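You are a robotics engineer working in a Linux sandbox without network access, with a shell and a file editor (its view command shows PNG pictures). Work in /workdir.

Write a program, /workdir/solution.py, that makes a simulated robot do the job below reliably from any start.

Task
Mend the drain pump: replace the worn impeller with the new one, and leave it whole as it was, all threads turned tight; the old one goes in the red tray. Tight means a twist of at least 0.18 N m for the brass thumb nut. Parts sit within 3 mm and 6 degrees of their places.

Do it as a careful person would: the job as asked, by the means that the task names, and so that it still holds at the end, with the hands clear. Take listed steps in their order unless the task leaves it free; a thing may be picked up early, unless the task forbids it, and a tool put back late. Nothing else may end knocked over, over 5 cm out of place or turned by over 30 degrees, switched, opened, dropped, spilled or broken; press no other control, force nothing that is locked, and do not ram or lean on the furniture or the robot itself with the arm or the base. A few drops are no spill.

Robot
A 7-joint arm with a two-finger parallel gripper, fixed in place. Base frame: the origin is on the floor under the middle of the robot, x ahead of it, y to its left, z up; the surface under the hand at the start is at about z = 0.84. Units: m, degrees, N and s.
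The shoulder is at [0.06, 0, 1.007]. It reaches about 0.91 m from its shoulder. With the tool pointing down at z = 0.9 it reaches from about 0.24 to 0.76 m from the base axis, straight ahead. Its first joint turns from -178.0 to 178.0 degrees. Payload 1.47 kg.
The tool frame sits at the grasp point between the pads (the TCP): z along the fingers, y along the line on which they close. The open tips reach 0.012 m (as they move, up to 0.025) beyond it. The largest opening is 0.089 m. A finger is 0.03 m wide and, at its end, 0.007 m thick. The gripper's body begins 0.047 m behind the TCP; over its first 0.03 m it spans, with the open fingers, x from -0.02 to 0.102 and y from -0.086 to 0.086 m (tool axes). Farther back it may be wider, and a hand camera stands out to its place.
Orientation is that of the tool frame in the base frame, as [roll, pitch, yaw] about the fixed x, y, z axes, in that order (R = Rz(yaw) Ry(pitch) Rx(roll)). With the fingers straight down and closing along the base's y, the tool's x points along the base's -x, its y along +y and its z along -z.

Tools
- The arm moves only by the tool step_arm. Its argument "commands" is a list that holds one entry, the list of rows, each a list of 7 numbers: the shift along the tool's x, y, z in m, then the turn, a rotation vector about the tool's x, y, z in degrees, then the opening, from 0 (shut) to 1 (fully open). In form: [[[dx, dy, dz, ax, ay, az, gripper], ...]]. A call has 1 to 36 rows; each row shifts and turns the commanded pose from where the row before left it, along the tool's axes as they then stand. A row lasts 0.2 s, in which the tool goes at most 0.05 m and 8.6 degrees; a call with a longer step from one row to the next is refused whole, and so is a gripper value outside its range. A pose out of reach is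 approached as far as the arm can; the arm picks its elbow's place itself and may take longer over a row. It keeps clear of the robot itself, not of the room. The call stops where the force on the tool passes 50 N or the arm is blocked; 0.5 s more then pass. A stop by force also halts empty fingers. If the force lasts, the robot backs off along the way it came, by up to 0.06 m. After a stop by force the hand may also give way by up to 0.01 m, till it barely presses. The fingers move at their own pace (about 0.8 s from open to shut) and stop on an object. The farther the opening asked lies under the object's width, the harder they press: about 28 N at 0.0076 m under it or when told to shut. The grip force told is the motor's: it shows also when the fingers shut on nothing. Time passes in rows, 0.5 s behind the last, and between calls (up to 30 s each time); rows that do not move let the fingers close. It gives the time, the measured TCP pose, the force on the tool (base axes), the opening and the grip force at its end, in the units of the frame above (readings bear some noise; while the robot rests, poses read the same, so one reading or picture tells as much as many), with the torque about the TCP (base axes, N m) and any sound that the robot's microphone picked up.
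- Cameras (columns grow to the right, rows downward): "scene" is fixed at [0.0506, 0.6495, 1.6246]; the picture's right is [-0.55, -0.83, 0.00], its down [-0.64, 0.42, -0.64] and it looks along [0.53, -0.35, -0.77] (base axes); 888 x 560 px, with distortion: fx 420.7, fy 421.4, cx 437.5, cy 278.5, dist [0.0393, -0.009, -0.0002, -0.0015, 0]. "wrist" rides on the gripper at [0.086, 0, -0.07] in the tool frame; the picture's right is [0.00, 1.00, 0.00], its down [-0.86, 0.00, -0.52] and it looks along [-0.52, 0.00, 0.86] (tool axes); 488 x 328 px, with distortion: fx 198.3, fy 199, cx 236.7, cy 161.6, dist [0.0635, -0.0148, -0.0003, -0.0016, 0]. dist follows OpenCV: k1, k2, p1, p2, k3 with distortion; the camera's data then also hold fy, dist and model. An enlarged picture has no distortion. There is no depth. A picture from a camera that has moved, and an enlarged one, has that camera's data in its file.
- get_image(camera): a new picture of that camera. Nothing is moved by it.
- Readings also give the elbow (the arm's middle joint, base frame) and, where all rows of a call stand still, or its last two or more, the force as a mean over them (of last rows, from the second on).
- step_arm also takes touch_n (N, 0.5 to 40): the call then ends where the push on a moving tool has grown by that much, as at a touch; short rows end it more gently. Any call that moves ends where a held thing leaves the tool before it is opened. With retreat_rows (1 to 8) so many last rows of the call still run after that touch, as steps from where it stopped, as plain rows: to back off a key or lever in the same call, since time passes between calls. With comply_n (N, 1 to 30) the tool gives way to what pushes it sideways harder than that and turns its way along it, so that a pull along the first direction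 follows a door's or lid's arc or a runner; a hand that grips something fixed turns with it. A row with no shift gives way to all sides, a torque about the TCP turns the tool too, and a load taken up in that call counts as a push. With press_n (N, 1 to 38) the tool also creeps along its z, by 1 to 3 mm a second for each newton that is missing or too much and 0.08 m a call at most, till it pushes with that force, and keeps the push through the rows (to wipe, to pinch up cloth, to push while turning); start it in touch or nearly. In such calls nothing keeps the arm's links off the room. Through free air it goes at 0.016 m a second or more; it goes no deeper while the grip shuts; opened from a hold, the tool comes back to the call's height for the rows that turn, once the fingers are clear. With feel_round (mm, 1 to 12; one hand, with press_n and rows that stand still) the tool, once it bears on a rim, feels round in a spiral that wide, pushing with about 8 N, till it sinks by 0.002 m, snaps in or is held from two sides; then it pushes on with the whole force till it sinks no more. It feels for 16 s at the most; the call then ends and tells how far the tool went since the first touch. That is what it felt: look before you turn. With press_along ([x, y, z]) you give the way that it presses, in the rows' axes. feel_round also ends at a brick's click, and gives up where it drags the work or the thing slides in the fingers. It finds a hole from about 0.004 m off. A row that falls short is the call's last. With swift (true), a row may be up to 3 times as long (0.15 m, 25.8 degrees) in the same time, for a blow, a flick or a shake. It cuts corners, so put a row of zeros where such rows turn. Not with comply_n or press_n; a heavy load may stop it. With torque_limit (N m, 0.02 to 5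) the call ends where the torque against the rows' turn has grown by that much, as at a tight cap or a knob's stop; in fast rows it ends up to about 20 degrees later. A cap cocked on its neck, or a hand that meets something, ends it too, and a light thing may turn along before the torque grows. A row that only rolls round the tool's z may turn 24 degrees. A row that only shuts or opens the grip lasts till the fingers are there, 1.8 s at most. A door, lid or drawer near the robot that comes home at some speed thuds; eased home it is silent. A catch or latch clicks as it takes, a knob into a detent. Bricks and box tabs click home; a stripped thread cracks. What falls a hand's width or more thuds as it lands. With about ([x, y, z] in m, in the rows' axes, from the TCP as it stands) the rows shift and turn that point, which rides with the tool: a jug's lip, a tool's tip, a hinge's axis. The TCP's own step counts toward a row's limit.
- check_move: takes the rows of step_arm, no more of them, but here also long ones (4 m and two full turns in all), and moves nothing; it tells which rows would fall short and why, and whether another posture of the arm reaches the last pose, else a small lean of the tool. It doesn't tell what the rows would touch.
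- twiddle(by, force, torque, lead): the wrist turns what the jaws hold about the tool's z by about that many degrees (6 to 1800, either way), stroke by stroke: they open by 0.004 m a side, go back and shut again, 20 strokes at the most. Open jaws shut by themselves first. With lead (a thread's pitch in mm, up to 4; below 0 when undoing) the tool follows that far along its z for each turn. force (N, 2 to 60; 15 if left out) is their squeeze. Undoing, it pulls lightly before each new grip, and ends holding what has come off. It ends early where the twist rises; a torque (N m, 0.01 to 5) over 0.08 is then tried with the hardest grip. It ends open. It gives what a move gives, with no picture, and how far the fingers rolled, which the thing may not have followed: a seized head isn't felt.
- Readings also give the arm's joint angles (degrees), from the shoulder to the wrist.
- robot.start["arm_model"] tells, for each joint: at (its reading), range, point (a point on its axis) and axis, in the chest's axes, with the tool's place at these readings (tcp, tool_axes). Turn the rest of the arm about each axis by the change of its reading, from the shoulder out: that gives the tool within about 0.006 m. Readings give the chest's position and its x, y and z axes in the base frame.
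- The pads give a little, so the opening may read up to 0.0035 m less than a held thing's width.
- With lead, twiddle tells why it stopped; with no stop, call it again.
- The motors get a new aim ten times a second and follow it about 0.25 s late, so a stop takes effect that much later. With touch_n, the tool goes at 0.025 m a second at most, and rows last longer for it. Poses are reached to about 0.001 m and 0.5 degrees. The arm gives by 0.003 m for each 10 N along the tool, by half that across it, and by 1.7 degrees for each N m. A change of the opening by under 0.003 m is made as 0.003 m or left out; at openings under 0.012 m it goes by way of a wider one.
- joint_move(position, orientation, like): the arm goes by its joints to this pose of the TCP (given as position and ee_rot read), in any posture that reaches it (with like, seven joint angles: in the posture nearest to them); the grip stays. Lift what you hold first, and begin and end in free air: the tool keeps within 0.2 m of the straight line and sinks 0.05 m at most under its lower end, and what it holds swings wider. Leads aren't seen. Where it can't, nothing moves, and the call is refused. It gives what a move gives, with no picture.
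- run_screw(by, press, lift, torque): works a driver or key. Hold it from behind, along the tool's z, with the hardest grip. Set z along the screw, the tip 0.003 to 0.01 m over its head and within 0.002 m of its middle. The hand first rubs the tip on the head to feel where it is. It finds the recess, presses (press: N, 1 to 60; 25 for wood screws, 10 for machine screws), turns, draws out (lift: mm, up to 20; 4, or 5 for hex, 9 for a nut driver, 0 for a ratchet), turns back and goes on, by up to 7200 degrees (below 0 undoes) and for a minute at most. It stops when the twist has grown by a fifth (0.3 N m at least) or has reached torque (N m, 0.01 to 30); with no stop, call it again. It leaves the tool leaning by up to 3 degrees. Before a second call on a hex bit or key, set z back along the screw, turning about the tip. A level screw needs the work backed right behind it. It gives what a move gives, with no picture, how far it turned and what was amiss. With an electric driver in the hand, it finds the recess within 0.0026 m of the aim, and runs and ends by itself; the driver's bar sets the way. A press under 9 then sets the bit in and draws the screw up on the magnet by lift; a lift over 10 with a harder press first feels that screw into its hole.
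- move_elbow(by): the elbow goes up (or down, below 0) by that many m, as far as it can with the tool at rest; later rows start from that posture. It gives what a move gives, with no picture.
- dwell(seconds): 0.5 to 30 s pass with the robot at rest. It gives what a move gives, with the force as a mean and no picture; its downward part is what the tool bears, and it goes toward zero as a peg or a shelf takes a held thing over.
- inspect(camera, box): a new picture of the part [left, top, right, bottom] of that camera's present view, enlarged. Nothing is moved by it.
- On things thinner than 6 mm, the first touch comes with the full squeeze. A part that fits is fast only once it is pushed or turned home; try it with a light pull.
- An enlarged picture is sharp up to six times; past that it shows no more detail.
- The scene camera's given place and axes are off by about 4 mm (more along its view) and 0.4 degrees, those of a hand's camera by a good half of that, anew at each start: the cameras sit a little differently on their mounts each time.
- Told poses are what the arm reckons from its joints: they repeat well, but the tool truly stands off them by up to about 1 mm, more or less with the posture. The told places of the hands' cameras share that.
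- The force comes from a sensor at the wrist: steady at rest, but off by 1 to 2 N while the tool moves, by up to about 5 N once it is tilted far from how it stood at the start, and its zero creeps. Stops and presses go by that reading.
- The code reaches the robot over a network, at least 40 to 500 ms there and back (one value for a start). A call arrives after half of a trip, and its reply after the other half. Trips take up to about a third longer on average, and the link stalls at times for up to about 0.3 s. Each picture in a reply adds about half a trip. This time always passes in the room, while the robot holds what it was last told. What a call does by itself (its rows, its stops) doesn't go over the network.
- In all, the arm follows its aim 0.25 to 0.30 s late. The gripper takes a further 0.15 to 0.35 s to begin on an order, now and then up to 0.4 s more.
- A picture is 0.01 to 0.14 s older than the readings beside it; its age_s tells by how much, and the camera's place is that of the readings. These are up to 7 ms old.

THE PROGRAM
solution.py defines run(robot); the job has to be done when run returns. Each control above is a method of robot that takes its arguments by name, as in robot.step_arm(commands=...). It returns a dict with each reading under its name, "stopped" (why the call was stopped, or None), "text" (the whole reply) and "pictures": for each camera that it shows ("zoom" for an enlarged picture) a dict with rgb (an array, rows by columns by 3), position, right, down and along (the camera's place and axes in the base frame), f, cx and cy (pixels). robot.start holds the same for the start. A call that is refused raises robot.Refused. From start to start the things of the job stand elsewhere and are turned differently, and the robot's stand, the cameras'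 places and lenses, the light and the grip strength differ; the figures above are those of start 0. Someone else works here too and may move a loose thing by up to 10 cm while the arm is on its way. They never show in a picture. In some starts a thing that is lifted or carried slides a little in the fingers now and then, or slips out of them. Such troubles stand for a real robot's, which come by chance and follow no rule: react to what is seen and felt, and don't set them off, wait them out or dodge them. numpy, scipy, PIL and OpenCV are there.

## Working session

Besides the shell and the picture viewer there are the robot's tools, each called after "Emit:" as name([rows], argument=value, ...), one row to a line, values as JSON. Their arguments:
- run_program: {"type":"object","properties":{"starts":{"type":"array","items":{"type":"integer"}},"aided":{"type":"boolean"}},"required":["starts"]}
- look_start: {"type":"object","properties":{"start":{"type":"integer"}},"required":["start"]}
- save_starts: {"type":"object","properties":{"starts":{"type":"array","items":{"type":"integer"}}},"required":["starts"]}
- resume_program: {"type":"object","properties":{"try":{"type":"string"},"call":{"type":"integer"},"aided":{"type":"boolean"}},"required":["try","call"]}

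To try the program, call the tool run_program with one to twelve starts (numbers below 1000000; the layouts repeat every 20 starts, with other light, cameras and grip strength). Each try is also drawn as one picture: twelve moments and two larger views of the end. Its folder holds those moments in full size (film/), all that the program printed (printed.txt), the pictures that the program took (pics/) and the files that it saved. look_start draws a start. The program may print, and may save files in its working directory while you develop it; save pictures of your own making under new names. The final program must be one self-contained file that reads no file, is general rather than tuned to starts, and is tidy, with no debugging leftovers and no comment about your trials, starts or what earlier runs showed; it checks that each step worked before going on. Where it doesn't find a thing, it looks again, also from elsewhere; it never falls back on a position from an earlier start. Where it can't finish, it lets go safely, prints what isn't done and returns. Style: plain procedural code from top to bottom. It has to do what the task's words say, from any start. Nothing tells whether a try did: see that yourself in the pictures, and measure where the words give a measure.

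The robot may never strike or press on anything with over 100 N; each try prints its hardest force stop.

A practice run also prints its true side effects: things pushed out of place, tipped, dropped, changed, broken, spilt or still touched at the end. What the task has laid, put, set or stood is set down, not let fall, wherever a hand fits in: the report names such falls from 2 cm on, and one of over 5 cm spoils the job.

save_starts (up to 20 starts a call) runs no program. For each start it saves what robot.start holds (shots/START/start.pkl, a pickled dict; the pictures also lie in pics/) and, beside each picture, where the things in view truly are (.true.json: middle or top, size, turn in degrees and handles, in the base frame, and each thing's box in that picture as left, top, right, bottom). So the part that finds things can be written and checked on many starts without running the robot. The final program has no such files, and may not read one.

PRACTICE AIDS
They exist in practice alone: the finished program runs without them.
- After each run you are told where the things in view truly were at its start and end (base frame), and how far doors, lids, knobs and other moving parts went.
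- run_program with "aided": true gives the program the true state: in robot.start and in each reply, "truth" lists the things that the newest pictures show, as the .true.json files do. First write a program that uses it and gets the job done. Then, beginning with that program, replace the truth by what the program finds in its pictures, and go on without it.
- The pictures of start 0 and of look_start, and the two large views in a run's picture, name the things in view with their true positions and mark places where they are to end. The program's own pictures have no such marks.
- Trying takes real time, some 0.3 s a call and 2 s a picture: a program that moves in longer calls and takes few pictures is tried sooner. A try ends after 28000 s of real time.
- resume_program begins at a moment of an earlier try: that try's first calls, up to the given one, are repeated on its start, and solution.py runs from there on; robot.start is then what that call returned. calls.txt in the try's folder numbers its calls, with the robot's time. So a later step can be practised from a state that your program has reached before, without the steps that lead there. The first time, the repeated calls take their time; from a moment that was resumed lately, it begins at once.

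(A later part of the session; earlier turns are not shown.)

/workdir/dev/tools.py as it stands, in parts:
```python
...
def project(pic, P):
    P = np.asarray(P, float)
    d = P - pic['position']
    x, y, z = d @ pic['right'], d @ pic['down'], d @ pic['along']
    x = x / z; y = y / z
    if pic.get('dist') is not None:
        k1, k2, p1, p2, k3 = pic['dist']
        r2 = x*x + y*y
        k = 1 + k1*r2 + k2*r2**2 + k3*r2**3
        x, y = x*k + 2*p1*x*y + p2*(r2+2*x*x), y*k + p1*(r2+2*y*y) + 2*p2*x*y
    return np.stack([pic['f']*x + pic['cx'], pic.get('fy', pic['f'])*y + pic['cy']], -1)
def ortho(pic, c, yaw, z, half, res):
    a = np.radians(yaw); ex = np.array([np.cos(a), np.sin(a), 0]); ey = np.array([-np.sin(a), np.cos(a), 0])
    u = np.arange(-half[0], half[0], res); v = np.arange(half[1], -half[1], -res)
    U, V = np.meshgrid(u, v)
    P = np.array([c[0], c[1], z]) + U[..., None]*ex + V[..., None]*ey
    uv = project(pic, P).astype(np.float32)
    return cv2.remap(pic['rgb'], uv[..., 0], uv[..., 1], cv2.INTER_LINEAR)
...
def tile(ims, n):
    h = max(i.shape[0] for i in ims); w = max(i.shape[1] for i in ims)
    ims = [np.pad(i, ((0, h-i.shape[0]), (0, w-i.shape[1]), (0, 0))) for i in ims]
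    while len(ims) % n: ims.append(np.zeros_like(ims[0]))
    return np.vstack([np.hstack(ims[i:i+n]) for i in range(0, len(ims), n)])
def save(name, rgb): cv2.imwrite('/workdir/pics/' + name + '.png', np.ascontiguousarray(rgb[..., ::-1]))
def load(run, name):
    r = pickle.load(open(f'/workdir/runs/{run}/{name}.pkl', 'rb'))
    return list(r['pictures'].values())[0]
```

Emit:
resume_program(try="runs/011_start0", call=550, aided=true)

```text
start 0: the program ran to its end; ended at 1104 s after 188 calls; force stops 0; side effects: pump nut is still touched; picture: runs/012_start0/film.png
truly, at the start (base frame, m): new impeller middle [0.56, 0.37, 0.852], turned -70.0 degrees; red pump gasket middle [0.58, 0.17, 0.921], turned -90.0 degrees; grey pump chamber middle [0.58, 0.168, 0.937], turned -90.0 degrees; cream wear plate middle [0.58, 0.17, 0.954], turned -90.0 degrees; blue pump cover middle [0.58, 0.17, 0.97], turned -90.0 degrees; brass thumb nut middle [0.58, 0.218, 0.973], turned -90.0 degrees; brass thumb nut middle [0.58, 0.122, 0.973], turned -90.0 degrees; pump scrap top [0.543, -0.032, 0.844], turned -70.0 degrees; red tray middle [0.543, -0.032, 0.852], turned -70.0 degrees; laundry card middle [0.53, -0.36, 0.84], turned -90.0 degrees; bag sealer arm middle [0.78, -0.307, 0.999], turned to -0.0 degrees (shut 0.0, open 24.0); lid middle [0.871, -0.199, 1.019], turned 101.0 degrees; bag sealer middle [0.715, -0.335, 0.89], turned -90.0 degrees; drain pump motor middle [0.58, 0.17, 0.905], turned -90.0 degrees
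truly, at the end (base frame, m): red pump gasket middle [0.58, 0.169, 0.921], turned -90.0 degrees; grey pump chamber middle [0.58, 0.167, 0.937], turned -90.0 degrees; cream wear plate middle [0.58, 0.169, 0.954], turned -91.0 degrees; blue pump cover middle [0.579, 0.17, 0.97], turned -90.0 degrees; brass thumb nut middle [0.58, 0.217, 0.973], turned 78.0 degrees; brass thumb nut middle [0.579, 0.121, 0.973], turned -163.0 degrees; worn impeller middle [0.543, -0.032, 0.852], turned 20.0 degrees; pump scrap top [0.543, -0.032, 0.844], turned -70.0 degrees; drain pump motor middle [0.58, 0.169, 0.905], turned -90.0 degrees; green spares tray middle [0.56, 0.37, 0.847], turned -90.0 degrees; red tray middle [0.543, -0.032, 0.852], turned -70.0 degrees; press stud middle [0.68, 0.47, 0.842], turned 90.0 degrees; sponge middle [0.83, 0.35, 0.856]; press stud middle [0.68, 0.505, 0.842], turned 90.0 degrees; drain pump leaflet middle [0.905, 0.072, 0.973], turned -90.0 degrees; press stud middle [0.68, 0.54, 0.842], turned 90.0 degrees
truly, parts that move: bag sealer arm turns from 0 (shut) to 24 (open) degrees: -0 at the start, -0 to -0 on the way, -0 at the end; spray bottle trigger turns from 0 (shut) to 20 (open) degrees: -0 at the start, -0 to -0 on the way, -0 at the end
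 thumb nut [0.579, 0.121, 0.973] [0.027, 0.027, 0.02] -163.0 0 [0.963, 0.983]
rolled p [0.2, 47.8, 999.6] h 44.9 F [-0.7, -2.0, 0.3] T [-0.09, -0.05, 0.01] w 0.0268 []
       brass thumb nut [0.58, 0.217, 0.976] [0.027, 0.027, 0.02] 137.0 0 [0.966, 0.986]
       brass thumb nut [0.579, 0.121, 0.973] [0.027, 0.027, 0.02] -163.0 0 [0.963, 0.983]
rolled p [0.1, 47.8, 998.1] h 45.0 F [-2.1, -2.3, 2.2] T [-0.11, 0.02, 0.02] w 0.0268 []
       brass thumb nut [0.58, 0.217, 0.975] [0.027, 0.027, 0.02] -174.0 0 [0.965, 0.985]
       brass thumb nut [0.579, 0.121, 0.973] [0.027, 0.027, 0.02] -163.0 0 [0.963, 0.983]
rolled p [-0.2, 47.6, 996.8] h 45.0 F [-3.4, -2.3, 2.2] T [-0.15, -0.07, 0.02] w 0.0265 []
       brass thumb nut [0.58, 0.217, 0.974] [0.027, 0.027, 0.02] -122.0 0 [0.964, 0.984]
       brass thumb nut [0.579, 0.121, 0.973] [0.027, 0.027, 0.02] -163.0 0 [0.963, 0.983]
rolled p [0.3, 47.6, 995.0] h 45.0 F [-1.9, -2.4, 0.7] T [-0.12, -0.04, 0.0] w 0.0268 []
       brass thumb nut [0.58, 0.217, 0.973] [0.027, 0.027, 0.02] -72.0 0 [0.963, 0.983]
       brass thumb nut [0.579, 0.121, 0.973] [0.027, 0.027, 0.02] -163.0 0 [0.963, 0.983]
rolled p [-0.8, 47.3, 993.5] h 171.6 F [-1.0, -0.5, 0.4] T [-0.16, -0.15, -0.12] w 0.0259 ['stopped in row 10: the torque grew by the amount asked; the commanded pose is now the measured one']
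       brass thumb nut [0.58, 0.217, 0.973] [0.027, 0.027, 0.02] 97.0 0 [0.963, 0.983]
       brass thumb nut [0.579, 0.121, 0.973] [0.027, 0.027, 0.02] -163.0 0 [0.963, 0.983]
tw t 1097.3 p [0.5794, 0.2173, 0.9932] [180.0, 0.5, -30.7] F [-0.5, 0.5, 0.2] T [-0.09, -0.07, -0.01] w 0.0392 0.1 q7 58.8 STOP
     ['mean force: [-0.52, 0.6, 0.23]', 'fingers rolled: 8.0', 'strokes: 2', 'stopped: the twist at the wrist rose to the torque asked for']
       brass thumb nut [0.58, 0.217, 0.973] [0.027, 0.027, 0.02] 75.0 0 [0.963, 0.983]
       brass thumb nut [0.579, 0.121, 0.973] [0.027, 0.027, 0.02] -163.0 0 [0.963, 0.983]
undo p [-0.5, 47.3, 993.2] h 149.8 F [-0.9, 0.7, 0.4] T [-0.15, -0.06, -0.26] w 0.0259 []
undo p [-0.5, 47.3, 993.2] h 150.5 F [-0.5, 0.8, 0.5] T [-0.24, 0.0, -0.22] w 0.0259 []
undo p [-0.4, 47.2, 993.2] h 151.6 F [-0.3, 0.7, 0.5] T [-0.2, -0.05, -0.28] w 0.0259 []
undo p [-0.4, 47.2, 993.2] h 152.6 F [-0.7, 0.4, 0.4] T [-0.09, -0.1, -0.34] w 0.0259 []
undo p [-0.4, 47.3, 993.2] h 153.6 F [-0.8, 0.2, 0.2] T [0.04, -0.14, -0.32] w 0.0259 []
undo p [-0.4, 47.2, 993.2] h 154.7 F [0.0, 1.1, 0.1] T [-0.15, 0.02, -0.21] w 0.0259 []
```

```bash
cd /workdir/runs; grep -v "0.38, 0.02" 012_start0/printed.txt | sed 's/\[0.027, 0.027, 0.02\]//; s/brass thumb//' | cut -c1-150 | head -60; tail -1 012_start0/calls.txt
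```

```text
nut off 0,0,0 left 0.8 p [-0.1, -48.0, 1003.8] h 330.0 F [0.1, 0.5, 1.0] T [-0.11, -0.03, 0.01] w 0.0268 []
nut off 1,0,0 left 0.8 p [-0.2, -48.0, 1003.8] h 330.0 F [-3.3, 0.0, 0.9] T [-0.05, 0.06, 0.01] w 0.0268 []
nut off 2,0,0 left 0.9 p [1.9, -48.8, 1003.9] h 329.9 F [-2.0, -1.8, -1.0] T [-0.09, 0.01, 0.0] w 0.0268 []
nut off 0,-2,0 left 2.3 p [0.4, -49.0, 1005.3] h 330.1 F [-0.2, 0.5, -1.8] T [0.09, -0.16, 0.03] w 0.0268 []
touch p [0.2, -47.9, 1006.3] h 49.8 F [-0.5, 0.3, 0.8] T [-0.05, -0.04, 0.0] w 0.0268 []
touch p [-0.2, -50.0, 1005.7] h 349.8 F [1.3, -1.6, -1.9] T [-0.03, -0.1, -0.03] w 0.0268 []
rolled p [-0.1, -50.2, 1004.7] h 39.9 F [-0.7, -5.0, 1.8] T [-0.1, 0.04, 0.03] w 0.0268 []
        nut [0.58, 0.12, 0.978]  164.0 0 [0.968, 0.988]
pull p [-0.1, -50.2, 1004.7] h 39.9 F [0.3, -5.5, -3.0] T [-0.11, -0.02, 0.03] w 0.0268 []
rolled p [-0.5, -50.3, 1002.9] h 39.7 F [-2.4, -7.1, 0.5] T [-0.21, 0.05, 0.02] w 0.0268 []
        nut [0.58, 0.12, 0.977]  -145.0 0 [0.967, 0.987]
rolled p [-0.3, -50.5, 1002.0] h 40.1 F [-3.2, -6.4, 1.7] T [-0.08, 0.07, 0.03] w 0.0259 []
        nut [0.58, 0.12, 0.976]  -95.0 0 [0.966, 0.986]
rolled p [-0.4, -50.4, 1000.0] h 39.9 F [-2.4, -5.9, 0.5] T [-0.17, 0.01, 0.0] w 0.0259 []
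        nut [0.58, 0.12, 0.975]  -37.0 0 [0.965, 0.985]
rolled p [0.0, -49.9, 999.2] h 39.9 F [-0.9, -5.2, 1.4] T [-0.06, 0.02, 0.02] w 0.0268 []
        nut [0.58, 0.12, 0.974]  17.0 0 [0.964, 0.984]
rolled p [-0.5, -50.4, 997.8] h 39.9 F [-3.6, -5.4, 1.8] T [-0.23, -0.01, 0.01] w 0.0268 []
        nut [0.58, 0.12, 0.973]  67.0 0 [0.963, 0.983]
rolled p [0.0, -50.3, 996.3] h 138.0 F [-0.1, 0.3, 0.5] T [-0.07, 0.0, -0.05] w 0.0259 ['stopped in row 11: the torque grew by the amount asked; the c
        nut [0.58, 0.12, 0.973]  -146.0 0 [0.963, 0.983]
tight p [0.0, -50.3, 996.3] h 134.8 F [-0.6, -0.2, 0.4] T [-0.08, -0.02, 0.17] w 0.0259 []
tight p [0.0, -50.3, 996.3] h 130.8 F [-1.6, 0.0, 0.8] T [0.06, -0.19, 0.15] w 0.0259 []
tight p [-0.1, -50.3, 996.3] h 126.8 F [-0.5, 0.3, 0.4] T [-0.09, -0.03, 0.23] w 0.0259 []
tight p [-0.1, -50.3, 996.3] h 122.7 F [-0.9, 0.2, 0.1] T [-0.08, 0.02, 0.3] w 0.0265 []
tight p [-0.1, -50.3, 996.3] h 118.8 F [-0.5, -0.2, 0.4] T [-0.08, -0.06, 0.36] w 0.0265 []
tight p [-0.2, -50.2, 996.3] h 115.0 F [-1.2, 0.2, 0.8] T [-0.06, 0.02, 0.33] w 0.0265 []
tight p [-0.2, -50.1, 996.2] h 110.7 F [-3.9, 1.5, 0.9] T [-0.05, -0.07, 0.27] w 0.0268 []
tight p [-0.1, -50.5, 996.2] h 106.6 F [-0.7, 0.3, 0.5] T [-0.05, -0.11, 0.24] w 0.0268 []
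tight p [-0.2, -50.2, 996.2] h 102.9 F [-1.3, 0.9, 0.8] T [-0.04, -0.12, 0.17] w 0.0268 []
tight p [-0.2, -50.0, 996.2] h 98.6 F [-2.8, 1.1, 0.9] T [-0.04, -0.03, 0.16] w 0.0268 []
tight p [-0.2, -50.1, 996.2] h 94.4 F [-1.0, 0.6, 0.8] T [-0.04, -0.08, 0.11] w 0.0268 []
tight p [-0.2, -50.1, 996.2] h 90.3 F [-0.7, 0.5, 0.4] T [-0.1, 0.01, 0.09] w 0.0265 []
tight p [-0.2, -49.9, 996.1] h 86.6 F [-3.1, 1.1, 1.0] T [-0.05, -0.01, 0.28] w 0.0259 []
tight p [0.0, -49.8, 996.0] h 83.0 F [-2.9, 1.2, 0.7] T [-0.05, -0.02, 0.39] w 0.0265 []
        nut [0.58, 0.12, 0.973]  -168.0 0 [0.963, 0.983]
undo p [-0.1, -50.3, 996.0] h 84.1 F [-0.9, 0.3, 0.6] T [-0.09, -0.16, -0.13] w 0.0265 []
undo p [-0.1, -50.5, 996.0] h 85.9 F [-1.1, 0.4, 0.7] T [-0.08, 0.0, -0.21] w 0.0259 []
undo p [-0.1, -50.6, 996.0] h 87.8 F [-0.7, 0.4, 0.6] T [-0.06, 0.0, -0.32] w 0.0259 []
undo p [-0.1, -50.7, 996.0] h 89.6 F [-0.7, 0.1, 0.8] T [-0.11, -0.04, -0.25] w 0.0259 []
undo p [-0.1, -50.7, 996.0] h 91.8 F [0.2, 0.0, 0.6] T [-0.01, 0.1, -0.25] w 0.0265 []
undo p [-0.1, -50.7, 996.0] h 93.7 F [-0.3, 0.3, 0.5] T [0.01, -0.18, -0.28] w 0.0265 []
        nut [0.58, 0.12, 0.973]  -163.0 0 [0.963, 0.983]
take p [-199.9, -149.6, 874.8] h 180.3 F [-0.6, 0.6, 0.3] T [-0.08, -0.07, 0.0] w 0.0268 []
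touch p [-0.1, 46.6, 1003.4] h 50.2 F [-2.3, -1.3, 0.7] T [-0.14, -0.04, -0.01] w 0.0268 []
touch p [0.0, 47.1, 1003.8] h 355.2 F [0.2, 0.8, -1.8] T [-0.04, -0.03, -0.01] w 0.0265 []
rolled p [-0.3, 47.4, 1002.8] h 45.1 F [-3.7, -2.0, 1.7] T [-0.09, -0.02, 0.02] w 0.0265 []
        nut [0.58, 0.217, 0.978]  33.0 0 [0.968, 0.988]
        nut [0.579, 0.121, 0.973]  -163.0 0 [0.963, 0.983]
pull p [-0.3, 47.4, 1002.8] h 45.1 F [0.0, -2.0, -3.2] T [-0.07, -0.06, -0.02] w 0.0265 []
rolled p [0.2, 47.7, 1000.9] h 45.1 F [-2.0, -1.8, 0.9] T [-0.19, -0.01, 0.02] w 0.0265 []
        nut [0.58, 0.217, 0.977]  87.0 0 [0.967, 0.987]
        nut [0.579, 0.121, 0.973]  -163.0 0 [0.963, 0.983]
rolled p [0.2, 47.8, 999.6] h 44.9 F [-0.7, -2.0, 0.3] T [-0.09, -0.05, 0.01] w 0.0268 []
        nut [0.58, 0.217, 0.976]  137.0 0 [0.966, 0.986]
        nut [0.579, 0.121, 0.973]  -163.0 0 [0.963, 0.983]
rolled p [0.1, 47.8, 998.1] h 45.0 F [-2.1, -2.3, 2.2] T [-0.11, 0.02, 0.02] w 0.0268 []
        nut [0.58, 0.217, 0.975]  -174.0 0 [0.965, 0.985]
        nut [0.579, 0.121, 0.973]  -163.0 0 [0.963, 0.983]
rolled p [-0.2, 47.6, 996.8] h 45.0 F [-3.4, -2.3, 2.2] T [-0.15, -0.07, 0.02] w 0.0265 []
738 1104.3 s step_arm
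```

```bash
cd /workdir/dev; python3 -c "
from tools import *
save('t',tile([load(f'008_start{s}',n)['rgb'] for s in (1,5,13,16) for n in ('v0','v1','v2')],3))
"
```

```text
(no output)
```

View /workdir/pics/t.png

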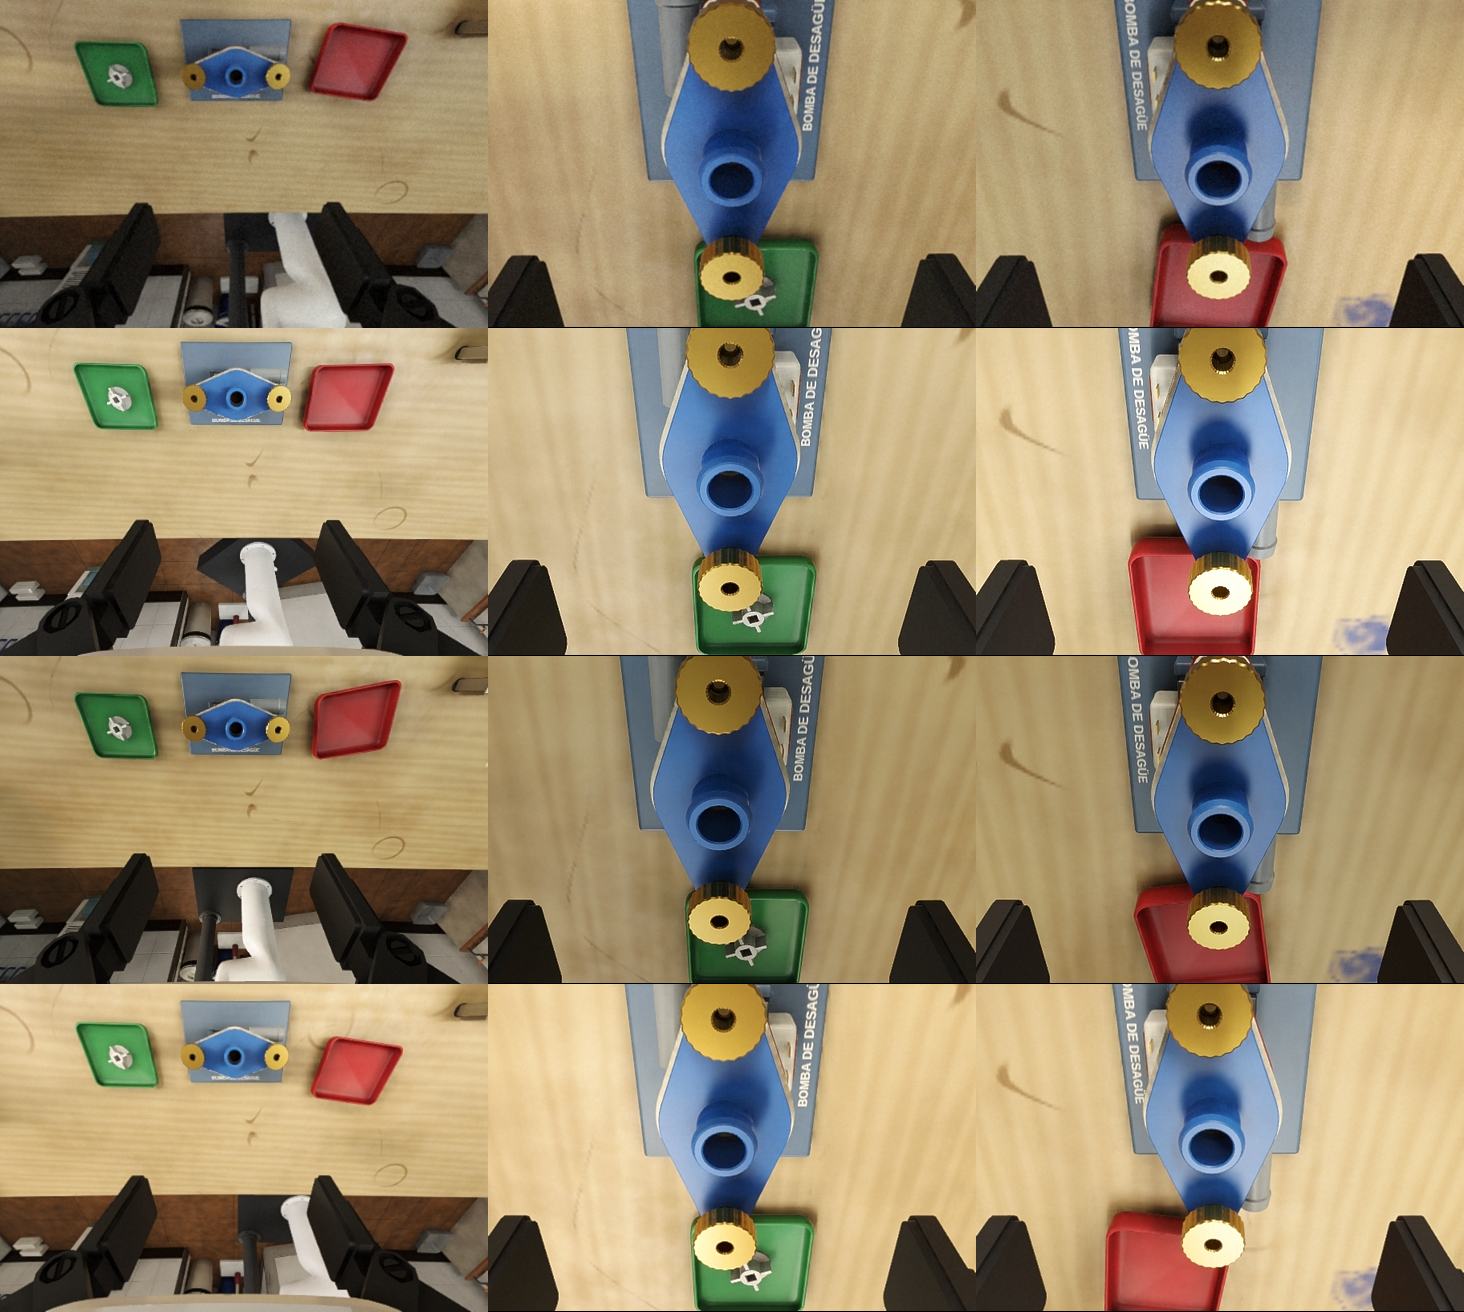

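```bash
cd /workdir/dev; cat >> tools.py <<'EOF'
def grid(im, half, res, every=0.01):
    im = im.copy(); h, w = im.shape[:2]
    for k in np.arange(-20, 21):
        u = int(round((half[0] + k*every) / res)); v = int(round((half[1] - k*every) / res))
        col = (255, 0, 255) if k == 0 else (0, 255, 255)
        if 0 <= u < w: im[::4, u] = col
        if 0 <= v < h: im[v, ::4] = col
    return im
EOF
python3 -c "
from tools import *
ims=[]
half=(0.07,0.036); res=0.0002
for R,n,c,z in (('009_start0','cover_a',(0.58,0.17),0.963),('009_start0','plate_a',(0.58,0.17),0.957),('009_start0','chamber_a',(0.58,0.17),0.951),('009_start0','bare180',(0.58,0.17),0.924),('008_start13','v1',(0.63,0.07),0.983),('009_start0','chamber_d',(0.4192,0.30),0.854)):
    ims.append(grid(ortho(load(R,n),c,-90,z,half,res),half,res))
save('t',tile(ims,2))
"
```

```text
(no output)
```

View /workdir/pics/t.png

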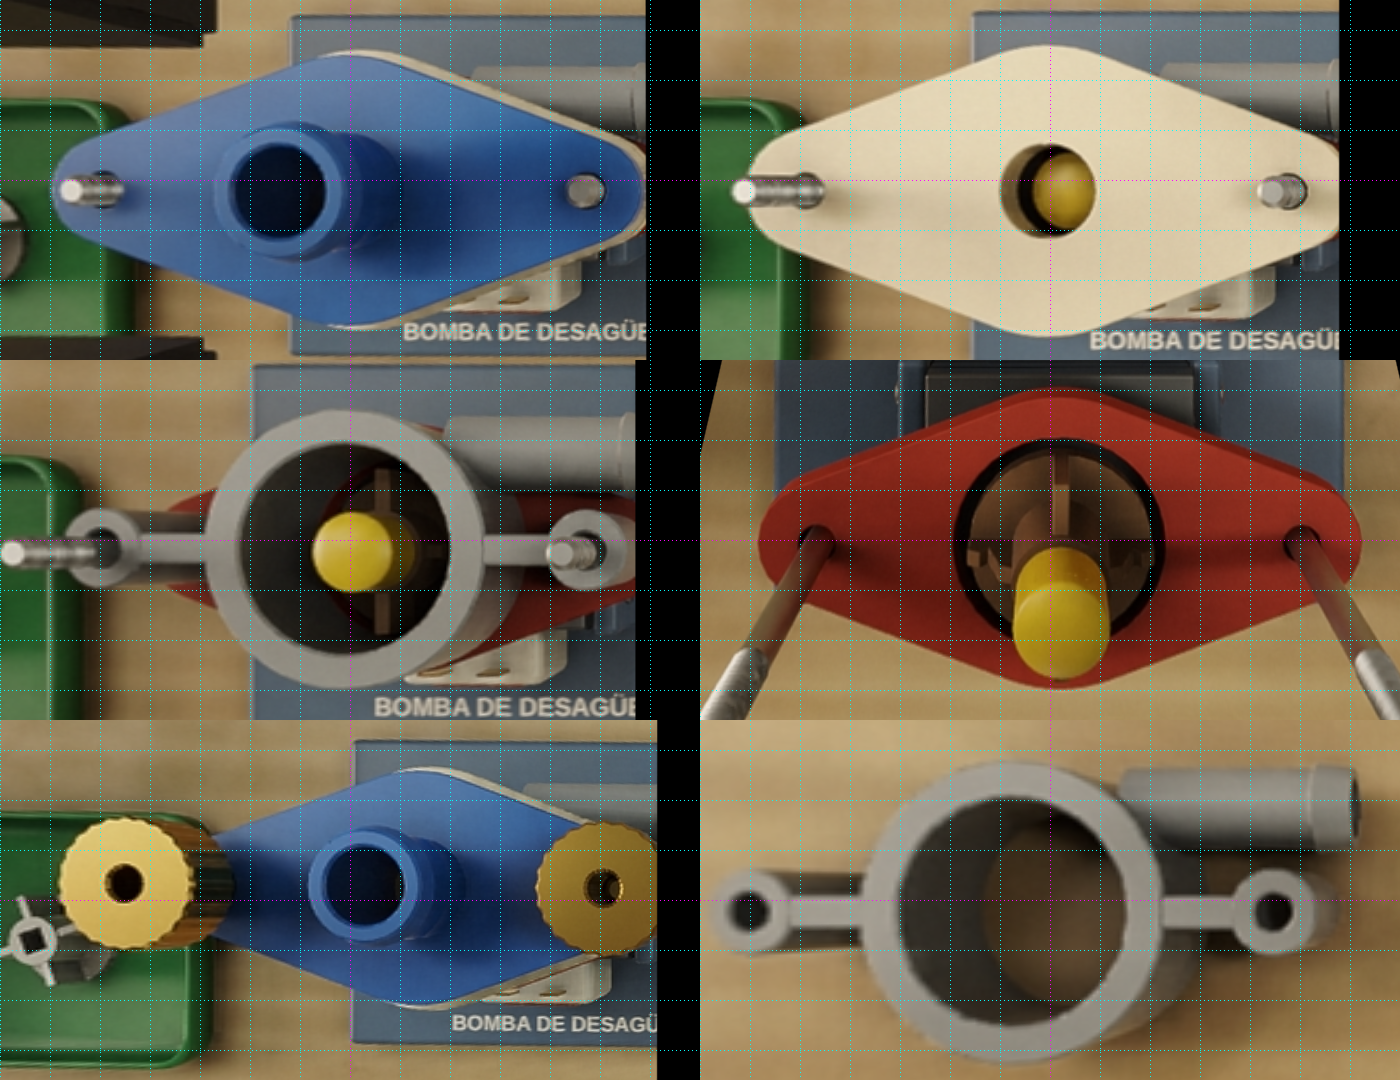

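```bash
cd /workdir/dev; cat > vision.py <<'EOF'
# ---------------------------------------------------------------- shapes (mm, z up from the foot)

WAYS = np.stack([np.cos(np.arange(180) * np.pi / 90), np.sin(np.arange(180) * np.pi / 90)], 1)


def disc(r, x=0.0, y=0.0):
    return [(x, y, r)]


def slab(dx, dy, r=0.05, x=0.0, y=0.0):
    return [(x + i * (dx / 2 - r), y + j * (dy / 2 - r), r) for i in (-1, 1) for j in (-1, 1)]


def flange(r_middle, r_end):
    return disc(r_middle) + disc(r_end, 0, -48) + disc(r_end, 0, 48)


def outline(discs, spacing):
    """Evenly spaced points round the convex hull of some discs, with their tangents."""
    cloud = np.vstack([np.array([x, y]) + r * WAYS for x, y, r in discs])
    ring = cloud[cv2.convexHull(cloud.astype(np.float32), returnPoints=False)[:, 0]]
    ring = np.vstack([ring, ring[:1]])
    run = np.r_[0, np.cumsum(np.linalg.norm(np.diff(ring, axis=0), axis=1))]
    n = 4 * max(5, int(run[-1] / spacing / 4))
    at = (np.arange(n) + 0.5) * run[-1] / n
    ahead, behind = [np.stack([np.interp((at + d) % run[-1], run, ring[:, k]) for k in (0, 1)], 1) for d in (0.2, -0.2)]
    way = ahead - behind
    return (ahead + behind) / 2, way / np.linalg.norm(way, axis=1)[:, None]


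def inside(solid, points, margin):
    reach, low, high = solid
    hit = (points[..., 2] > low + margin) & (points[..., 2] < high - margin)
    hit[hit] = (points[hit][:, :2] @ WAYS[::3].T - reach).max(-1) < -margin
    return hit


def shape(prisms, marks=(), blinds=(), paint=(), colour=None, turns=360, spacing=2.0):
    """A thing to look for, in m.

    prisms (discs, foot, top) give edges and hide what is behind them; marks (discs, z) only give
    edges; blinds only hide; paint (discs, z) are loops that lie on the thing's colour."""
    solids = [(np.max([WAYS[::3] @ [x, y] + r for x, y, r in discs], 0) / 1000, low / 1000, high / 1000)
              for discs, low, high in [*prisms, *blinds]]
    loops = [(discs, z, z == high) for discs, low, high in prisms for z in (high, low)] + [(*m, None) for m in marks]
    rows = []
    for k, (discs, z, top) in enumerate(loops):
        xy, way = outline(discs, spacing)
        points = np.c_[xy, np.full(len(xy), z)] / 1000
        free = np.ones(len(xy), bool)
        if top is not None:
            for solid in solids:
                free &= ~inside(solid, points + [0, 0, -0.0005 if top else 0.0005], 0.0002)
        rows.append(np.c_[points, way, np.zeros(len(xy)), np.full(len(xy), top is not False), np.full(len(xy), k)][free])
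    rows = np.vstack(rows)
    skin = [np.c_[xy, np.full(len(xy), z)] / 1000 for discs, z in paint for xy in [outline(discs, 4 * spacing)[0]]]
    return SimpleNamespace(points=rows[:, :3], ways=rows[:, 3:6], upper=rows[:, 6] > 0, loop=rows[:, 7].astype(int), solids=solids,
                           skin=np.vstack(skin), colour=colour, turns=turns, height=rows[:, 2].max(),
                           radius=np.linalg.norm(rows[:, :2], axis=1).max())


# ---------------------------------------------------------------- poses and cameras

def pose(position, yaw=0.0):
    T = np.eye(4)
    T[:3, :3] = Rotation.from_euler('z', yaw, degrees=True).as_matrix()
    T[:3, 3] = position
    return T


def nudged(T, by):
    """T shifted (m) and turned (rad) along its own axes."""
    D = pose(by[:3])
    D[:3, :3] = Rotation.from_rotvec(by[3:]).as_matrix()
    return T @ D


def carry(T, points):
    return np.asarray(points, float) @ T[:3, :3].T + T[:3, 3]


def yaw_of(T):
    return np.degrees(np.arctan2(-T[0, 1], T[1, 1]))


def lean_of(T):
    return np.degrees(np.arccos(min(1.0, abs(T[2, 2]))))


def wrap(angle, period=360.0):
    return (angle + period / 2) % period - period / 2


def view_of(picture, error=np.zeros(6), tool=None, width=0.0):
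    told = np.eye(4)
    told[:3] = np.c_[picture['right'], picture['down'], picture['along'], picture['position']]
    told[:3, :3] = Rotation.from_matrix(told[:3, :3]).as_matrix()
    dist = picture.get('dist')
    return SimpleNamespace(rgb=cv2.GaussianBlur(picture['rgb'].astype(np.float32), (0, 0), 0.8), told=told,
                           camera=nudged(told, error), f=np.array([picture['f'], picture.get('fy', picture['f'])]),
                           centre=np.array([picture['cx'], picture['cy']]),
                           dist=np.zeros(5) if dist is None else dist, tool=tool, width=width)


def project(view, points, camera=None):
    local = carry(np.linalg.inv(view.camera if camera is None else camera), points)
    x, y = [np.clip(local[..., k] / np.maximum(local[..., 2], 1e-3), -1.8, 1.8) for k in (0, 1)]
    k1, k2, p1, p2, k3 = view.dist
    r2 = x * x + y * y
    gain = 1 + r2 * (k1 + r2 * (k2 + r2 * k3))
    return np.stack([x * gain + 2 * p1 * x * y + p2 * (r2 + 2 * x * x),
                     y * gain + 2 * p2 * x * y + p1 * (r2 + 2 * y * y)], -1) * view.f + view.centre


def sample(view, pixels):
    pixels = pixels.astype(np.float32)
    return cv2.remap(view.rgb, pixels[..., 0], pixels[..., 1], cv2.INTER_LINEAR, borderMode=cv2.BORDER_REPLICATE)


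def framed(view, pixels):
    return np.all((pixels > 3) & (pixels < np.array(view.rgb.shape[1::-1]) - 4), -1)


def tip_reach(width):
    """How far the finger tips stand beyond the TCP at this opening."""
    return float(np.interp(width, [0, 0.015, 0.03, 0.045, 0.06, 0.075, 0.089],
                           [0.0242, 0.025, 0.0249, 0.0235, 0.0208, 0.0173, 0.0121]))


def visible(view, thing, T, points):
    """Which of a thing's points are in the picture, hidden neither by the thing nor by the fingers."""
    rays = carry(np.linalg.inv(T), view.camera[:3, 3]) - points
    rays /= np.linalg.norm(rays, axis=1)[:, None]
    path = points[:, None] + rays[:, None] * np.geomspace(0.001, 0.16, 40)[:, None]
    seen = framed(view, project(view, carry(T, points)))
    for solid in thing.solids:
        seen &= ~inside(solid, path, 0.0001).any(1)
    if view.tool is not None:
        x, y, z = np.moveaxis(np.abs(carry(np.linalg.inv(view.tool) @ T, path) - [0, 0, -1]), -1, 0)
        behind = 1 + tip_reach(view.width) + 0.001 - z
        out = y - view.width / 2
        seen &= ~((x < 0.0165) & (behind > 0) & (out > -0.0008) & (out < 0.009 + 0.7 * behind)).any(1)
    return seen


# ---------------------------------------------------------------- finding things in a picture

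def tint(rgb, colour):
    """1 where a pixel has the colour (ranges of log red/green and log blue/green), fading to 0."""
    level = np.log(rgb + 4)
    red, blue = level[..., 0] - level[..., 1], level[..., 2] - level[..., 1]
    miss = np.max([colour[0] - red, red - colour[1], colour[2] - blue, blue - colour[3]], 0)
    return np.clip(1 - miss / 0.08, 0, 1) * (rgb.max(-1) > 35)


def plan_view(view, centre, z, half, cell):
    """The picture laid flat on the height z: rows run along y, columns along x."""
    span = np.arange(-half, half + 1) * cell
    x, y = np.meshgrid(centre[0] + span, centre[1] + span)
    pixels = project(view, np.stack([x, y, np.full_like(x, z)], -1))
    return sample(view, pixels), framed(view, pixels)


def search(view, thing, guess, reach, swing=180.0, count=3):
    """The likeliest level poses of a thing within reach (m) and swing (degrees) of a guess."""
    cell = max(0.0007, thing.radius / 55)
    n, rim = int(reach / cell) + 1, int(thing.radius / cell) + 2
    seen = np.flatnonzero(thing.upper & (visible(view, thing, guess, thing.points) | (reach > 0.03)))
    seen = seen[::max(1, len(seen) // 110)]
    if not len(seen):
        return []
    edges, paint = {}, {}
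    for z in np.unique(thing.points[seen, 2]):
        rgb, valid = plan_view(view, guess[:2, 3], guess[2, 3] + z, n + rim, cell)
        dx, dy = [cv2.Sobel(np.log(rgb + 30), cv2.CV_32F, k, 1 - k) / 8 for k in (1, 0)]
        field = np.stack([(dx * dx - dy * dy).sum(-1), 2 * (dx * dy).sum(-1)], -1)
        field *= (valid / (np.linalg.norm(field, axis=-1) + 0.025 ** 2))[..., None]
        edges[z] = cv2.split(cv2.GaussianBlur(field, (0, 0), 0.8))
    for z in np.unique(thing.skin[:, 2]):
        rgb, valid = plan_view(view, guess[:2, 3], guess[2, 3] + z, n + rim, cell)
        paint[z] = (tint(rgb, thing.colour) * valid).astype(np.float32)
    stride = np.degrees(2.0 * cell / thing.radius)
    swing = min(swing, thing.turns / 2)
    best, best_yaw = np.full((2 * n + 1,) * 2, -1.0, np.float32), np.zeros((2 * n + 1,) * 2)
    for yaw in yaw_of(guess) + np.linspace(-swing, swing, 2 * int(swing / stride) + 1):
        turn = pose([0, 0, 0], yaw)
        score = np.zeros_like(best)
        for (x, y, z), (a, b, _) in zip(carry(turn, thing.points[seen]), carry(turn, thing.ways[seen])):
            i, j = rim + round(y / cell), rim + round(x / cell)
            for layer, weight in zip(edges[z], (b * b - a * a, -2 * a * b)):
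                score += layer[i:i + 2 * n + 1, j:j + 2 * n + 1] * np.float32(weight / len(seen))
        for x, y, z in carry(turn, thing.skin):
            i, j = rim + round(y / cell), rim + round(x / cell)
            score += paint[z][i:i + 2 * n + 1, j:j + 2 * n + 1] * np.float32(0.5 / len(thing.skin))
        best_yaw[score > best] = yaw
        best = np.maximum(best, score)
    found = []
    for _ in range(count):
        i, j = np.unravel_index(best.argmax(), best.shape)
        found.append(pose(guess[:3, 3] + [(j - n) * cell, (i - n) * cell, 0], best_yaw[i, j]))
        best[max(0, i - 5):i + 6, max(0, j - 5):j + 6] = -1
    return found


def edges_near(view, thing, T, reach):
    """For each visible point of the outline, the picture's edges that cross its normal within reach."""
    seen = visible(view, thing, T, thing.points)
    points = thing.points[seen]
    if len(points) < 12:
        return None
    pixels = project(view, carry(T, points))
    way = project(view, carry(T, points + 1e-4 * thing.ways[seen])) - pixels
    way /= np.linalg.norm(way, axis=1)[:, None]
    normal = way[:, ::-1] * [1, -1]
    scale = view.f[0] / np.linalg.norm(T[:3, 3] + T[:3, 2] * thing.height - view.camera[:3, 3])
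    offsets = np.arange(-int(2 * reach * scale) - 6, int(2 * reach * scale) + 7) / 2
    across = pixels[:, None] + normal[:, None] * offsets[:, None]
    profile = np.log(np.mean([sample(view, across + s * way[:, None]) for s in (-1.5, 0, 1.5)], 0) + 30)
    slope = np.linalg.norm(profile[:, 3:] - profile[:, :-3], axis=-1) / 1.5
    left, middle, right = slope[:, :-2], slope[:, 1:-1], slope[:, 2:]
    peak = (middle > left) & (middle >= right)
    places = (offsets[2:-3] + 0.25) + 0.25 * (left - right) / np.minimum(left - 2 * middle + right, -1e-9) * peak
    strength = peak * middle ** 2 / (middle ** 2 + 0.035 ** 2)
    return SimpleNamespace(view=view, points=points, pixels=pixels, normal=normal, places=places, strength=strength, scale=scale, seen=seen)


def fit(views, thing, T, freedom, reach=0.002, error=None):
    """Pulls a thing's outline onto the edges in some views.

    freedom: how far each of the six ways of the pose may be off (m, rad). With error, the camera's
    error is fitted too. Gives the pose, the share of the outline that was met, and that error."""
    spread = np.r_[freedom, [] if error is None else [0.003] * 3 + [0.006] * 3]
    state = np.r_[np.zeros(6), [] if error is None else error]

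    def misses(found, s):
        return np.concatenate([((project(e.view, carry(nudged(T, s[:6]), e.points),
                                         None if error is None else nudged(e.view.told, s[6:]))
                                 - e.pixels) * e.normal).sum(1) for e in found])

    for span in (reach, reach / 2, reach / 4, 0.0):
        if error is not None:
            for view in views:
                view.camera = nudged(view.told, state[6:])
        found = [edges_near(view, thing, nudged(T, state[:6]), 2 * span + 0.0005) for view in views]
        if any(e is None for e in found):
            return T, 0.0, error
        slopes = np.stack([(misses(found, state + 1e-5 * unit) - misses(found, state)) / 1e-5 for unit in np.eye(len(state))], 1)
        for _ in range(5):
            now = np.split(misses(found, state), np.cumsum([len(e.points) for e in found])[:-1])
            gaps, weights = [], []
            for e, at in zip(found, now):
                gap = e.places - at[:, None]
                pull = e.strength * np.exp(-0.5 * (gap / max(0.7, e.scale * max(0.6 * span, 0.00025))) ** 2)
                pick = np.arange(len(at)), pull.argmax(1)
                gaps.append(gap[pick])
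                weights.append(pull[pick])
            gap, weight = np.concatenate(gaps), np.concatenate(weights)
            weighted = slopes.T * weight / 4
            state = state + np.linalg.solve(weighted @ slopes + np.diag(spread ** -2.0), weighted @ gap - state / spread ** 2)
    return nudged(T, state[:6]), min(np.mean(w > 0.2) for w in weights), state[6:]


def painted(view, thing, T):
    """The share of a thing's visible skin that has its colour."""
    seen = visible(view, thing, T, thing.skin)
    return tint(sample(view, project(view, carry(T, thing.skin[seen]))[None]), thing.colour).mean() if seen.any() else 0.0
EOF
cat > models.py <<'EOF'
BLUE, SLATE, CREAM, GREY = (-1.3, -0.1, 0.12, 1.0), (-0.45, -0.02, 0.0, 0.4), (-0.03, 0.14, -0.26, 0.02), (-0.08, 0.12, -0.2, 0.08)
BRASS, YELLOW, RED, BROWN = (0.0, 0.7, -2.5, -0.2), (0.0, 0.35, -2.5, -0.55), (0.6, 2.5, -0.7, 0.4), (0.25, 0.75, -0.8, -0.2)
STUD_HOLES = [disc(3.8, 0, -48), disc(3.8, 0, 48)]

NUT = shape([(disc(13.2), 10, 20)], [(disc(3.6), 20)], [(disc(8), 0, 10)], [(disc(6), 20), (disc(11), 20)], BRASS, 0, 1.2)
COVER = shape([(flange(27, 10.5), 0, 6)], [(h, 6) for h in STUD_HOLES] + [(disc(8), 26)], [(disc(11.3), 6, 25.5)],
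              [(flange(23, 7.5), 6)], BLUE, 180)
PLATE = shape([(flange(29, 12), 0, 6)], [(h, 6) for h in STUD_HOLES + [disc(9.4)]], [], [(flange(25, 8), 6), (disc(14), 6)], CREAM, 180)
CHAMBER = shape([(disc(28), 0, 27), (disc(8, 0, -48), 0, 27), (disc(8, 0, 48), 0, 27)],
                [(h, 27) for h in STUD_HOLES + [disc(21.3)]], [(slab(6, 84), 0, 27), (slab(15, 50, 1, 20, -36), 6, 21)],
                [(disc(24.5), 27), (disc(6, 0, -48), 27), (disc(6, 0, 48), 27), (slab(5, 28, 1, 20, -44), 20)], GREY, 360)
CAP = shape([(disc(8), 0, 11)], [], [], [(disc(3), 11), (disc(6), 11)], YELLOW, 0, 1.0)
IMPELLER = shape([(disc(18), 0, 3), (disc(8), 3, 16), (slab(36, 3), 3, 16), (slab(3, 36), 3, 16)], [(slab(8.4, 8.4), 16)], [],
                 [(disc(7), 16), (disc(14), 3)], GREY, 90, 1.0)
TRAY = shape([], [(slab(100, 120, 10), 25), (slab(93, 113, 7), 25)], [], [(slab(70, 90, 5), 4), (slab(30, 40, 5), 4)], RED, 180, 4.0)
BASE = [(slab(120, 170, 3), 0, 10)]
MOTOR = [(slab(56, 84), 10, 50), (slab(30, 44, 2, -30, 0), 15, 48), (disc(24), 50, 78)]
PUMP = shape(BASE + [(flange(29, 12), 78, 84)], [(disc(21), 84)], MOTOR, [(slab(108, 158, 3), 10)], SLATE, 360, 3.0)
WHOLE = shape(BASE + [(flange(27, 10.5), 117, 123), (disc(13.2, 0, -48), 133, 143), (disc(13.2, 0, 48), 133, 143)],
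              [(disc(3.6, 0, -48), 143), (disc(3.6, 0, 48), 143), (disc(8), 143)], MOTOR + [(flange(29, 12), 78, 117), (disc(11.3), 123, 142.5)],
              [(flange(23, 7.5), 123)], BLUE, 180, 2.5)
LEVEL = [0.004, 0.004, 0.0003, 0.001, 0.001, 0.08]
FREE = [0.004, 0.004, 0.003, 0.03, 0.03, 0.08]
EOF
cat > vt.py <<'EOF'
from types import SimpleNamespace
import numpy as np, cv2, pickle, time
from scipy.spatial.transform import Rotation
from tools import tile, save
exec(open('/workdir/dev/vision.py').read()); exec(open('/workdir/dev/models.py').read())
np.set_printoptions(precision=2, suppress=True, linewidth=170)
def getv(run, name, err=np.zeros(6), w=0.089):
    r = pickle.load(open(f'/workdir/runs/{run}/{name}.pkl', 'rb'))
    T = np.eye(4); T[:3,:3] = r['R']; T[:3,3] = r['p']
    return view_of(list(r['pictures'].values())[0], err, T, w)
def draw(v, thing, T, k=1.5):
    im = cv2.resize(np.clip(v.rgb,0,255).astype(np.uint8), None, fx=k, fy=k, interpolation=cv2.INTER_CUBIC)
    s = visible(v, thing, T, thing.points)
    for p in project(v, carry(T, thing.points[s])): cv2.circle(im, tuple(int(round(x*16)) for x in (p+0.5)*k-0.5), 14, (255,0,255), -1, cv2.LINE_AA, 4)
    return im
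def loops(pairs, thing):
    """per loop: outward offset and dz (mm) that the edges ask for"""
    A = {}
    for v, T in pairs:
        e = edges_near(v, thing, T, 0.0012)
        pull = e.strength*np.exp(-0.5*(e.places/(e.scale*0.0007))**2); pick = np.arange(len(pull)), pull.argmax(1)
        gap, w = e.places[pick], pull[pick]
        out = np.cross(thing.ways[e.seen], [0,0,1])
        J = [((project(v, carry(T, e.points + d*1e-4)) - e.pixels)*e.normal).sum(1)*10 for d in (out, np.array([0,0,1.]))]
        for k, a, b, g, ww in zip(thing.loop[e.seen], *J, gap, w): A.setdefault(k, []).append((a, b, g, ww, e.scale))
    for k in sorted(A):
        a = np.array(A[k]); W = a[:,3].copy()
        for _ in range(6):
            M = a[:,:2]*np.sqrt(W)[:,None]; x = np.linalg.solve(M.T@M + 0.3*np.eye(2), M.T@(a[:,2]*np.sqrt(W)))
            res = (a[:,2]-a[:,:2]@x)/a[:,4]*1000; W = a[:,3]*np.exp(-0.5*(res/0.3)**2)
        print('  loop', k, 'z %.1f' % (thing.points[thing.loop==k][0,2]*1000), 'n', len(a), 'met %.2f' % np.mean(W>0.2), 'dr,dz', x)
def pp(T): return '%s yaw %.2f lean %.2f' % (T[:3,3]*1000, yaw_of(T), lean_of(T))
EOF
cat > t1.py <<'EOF'
from vt import *
ims=[]; pairs=[]
for s,c,yaw in ((1,(.53,.17),0),(5,(.495,-.325),-45),(13,(.63,.07),0),(16,(.58,.22),0)):
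    vs=[getv(f'008_start{s}',n) for n in ('v0','v1','v2')]
    t=time.time()
    G=search(vs[0],WHOLE,pose([c[0]+.03,c[1]-.05,.84],yaw+20),0.1)[0]; print(s,pp(G),time.time()-t)
    err=np.zeros(6)
    for reach in (0.005,0.002):
        G,q,err=fit(vs,WHOLE,G,[.004,.004,.0005,.003,.003,.05],reach,err)
    print('  ',pp(G),q,err*1000,time.time()-t)
    for v in vs: v.camera=nudged(v.told,err); pairs.append((v,G))
    if s in (1,13): ims+= [draw(v,WHOLE,G) for v in vs[:2]]
loops(pairs,WHOLE)
save('t',tile(ims,2))
EOF
python3 t1.py
```

```text
Traceback (most recent call last):
  File "/workdir/dev/t1.py", line 6, in <module>
    G=search(vs[0],WHOLE,pose([c[0]+.03,c[1]-.05,.84],yaw+20),0.1)[0]; print(s,pp(G),time.time()-t)
      ~~~~~~^^^^^^^^^^^^^^^^^^^^^^^^^^^^^^^^^^^^^^^^^^^^^^^^^^^^^^
  File "<string>", line 190, in search
KeyError: np.float64(0.009999999999999998)
```

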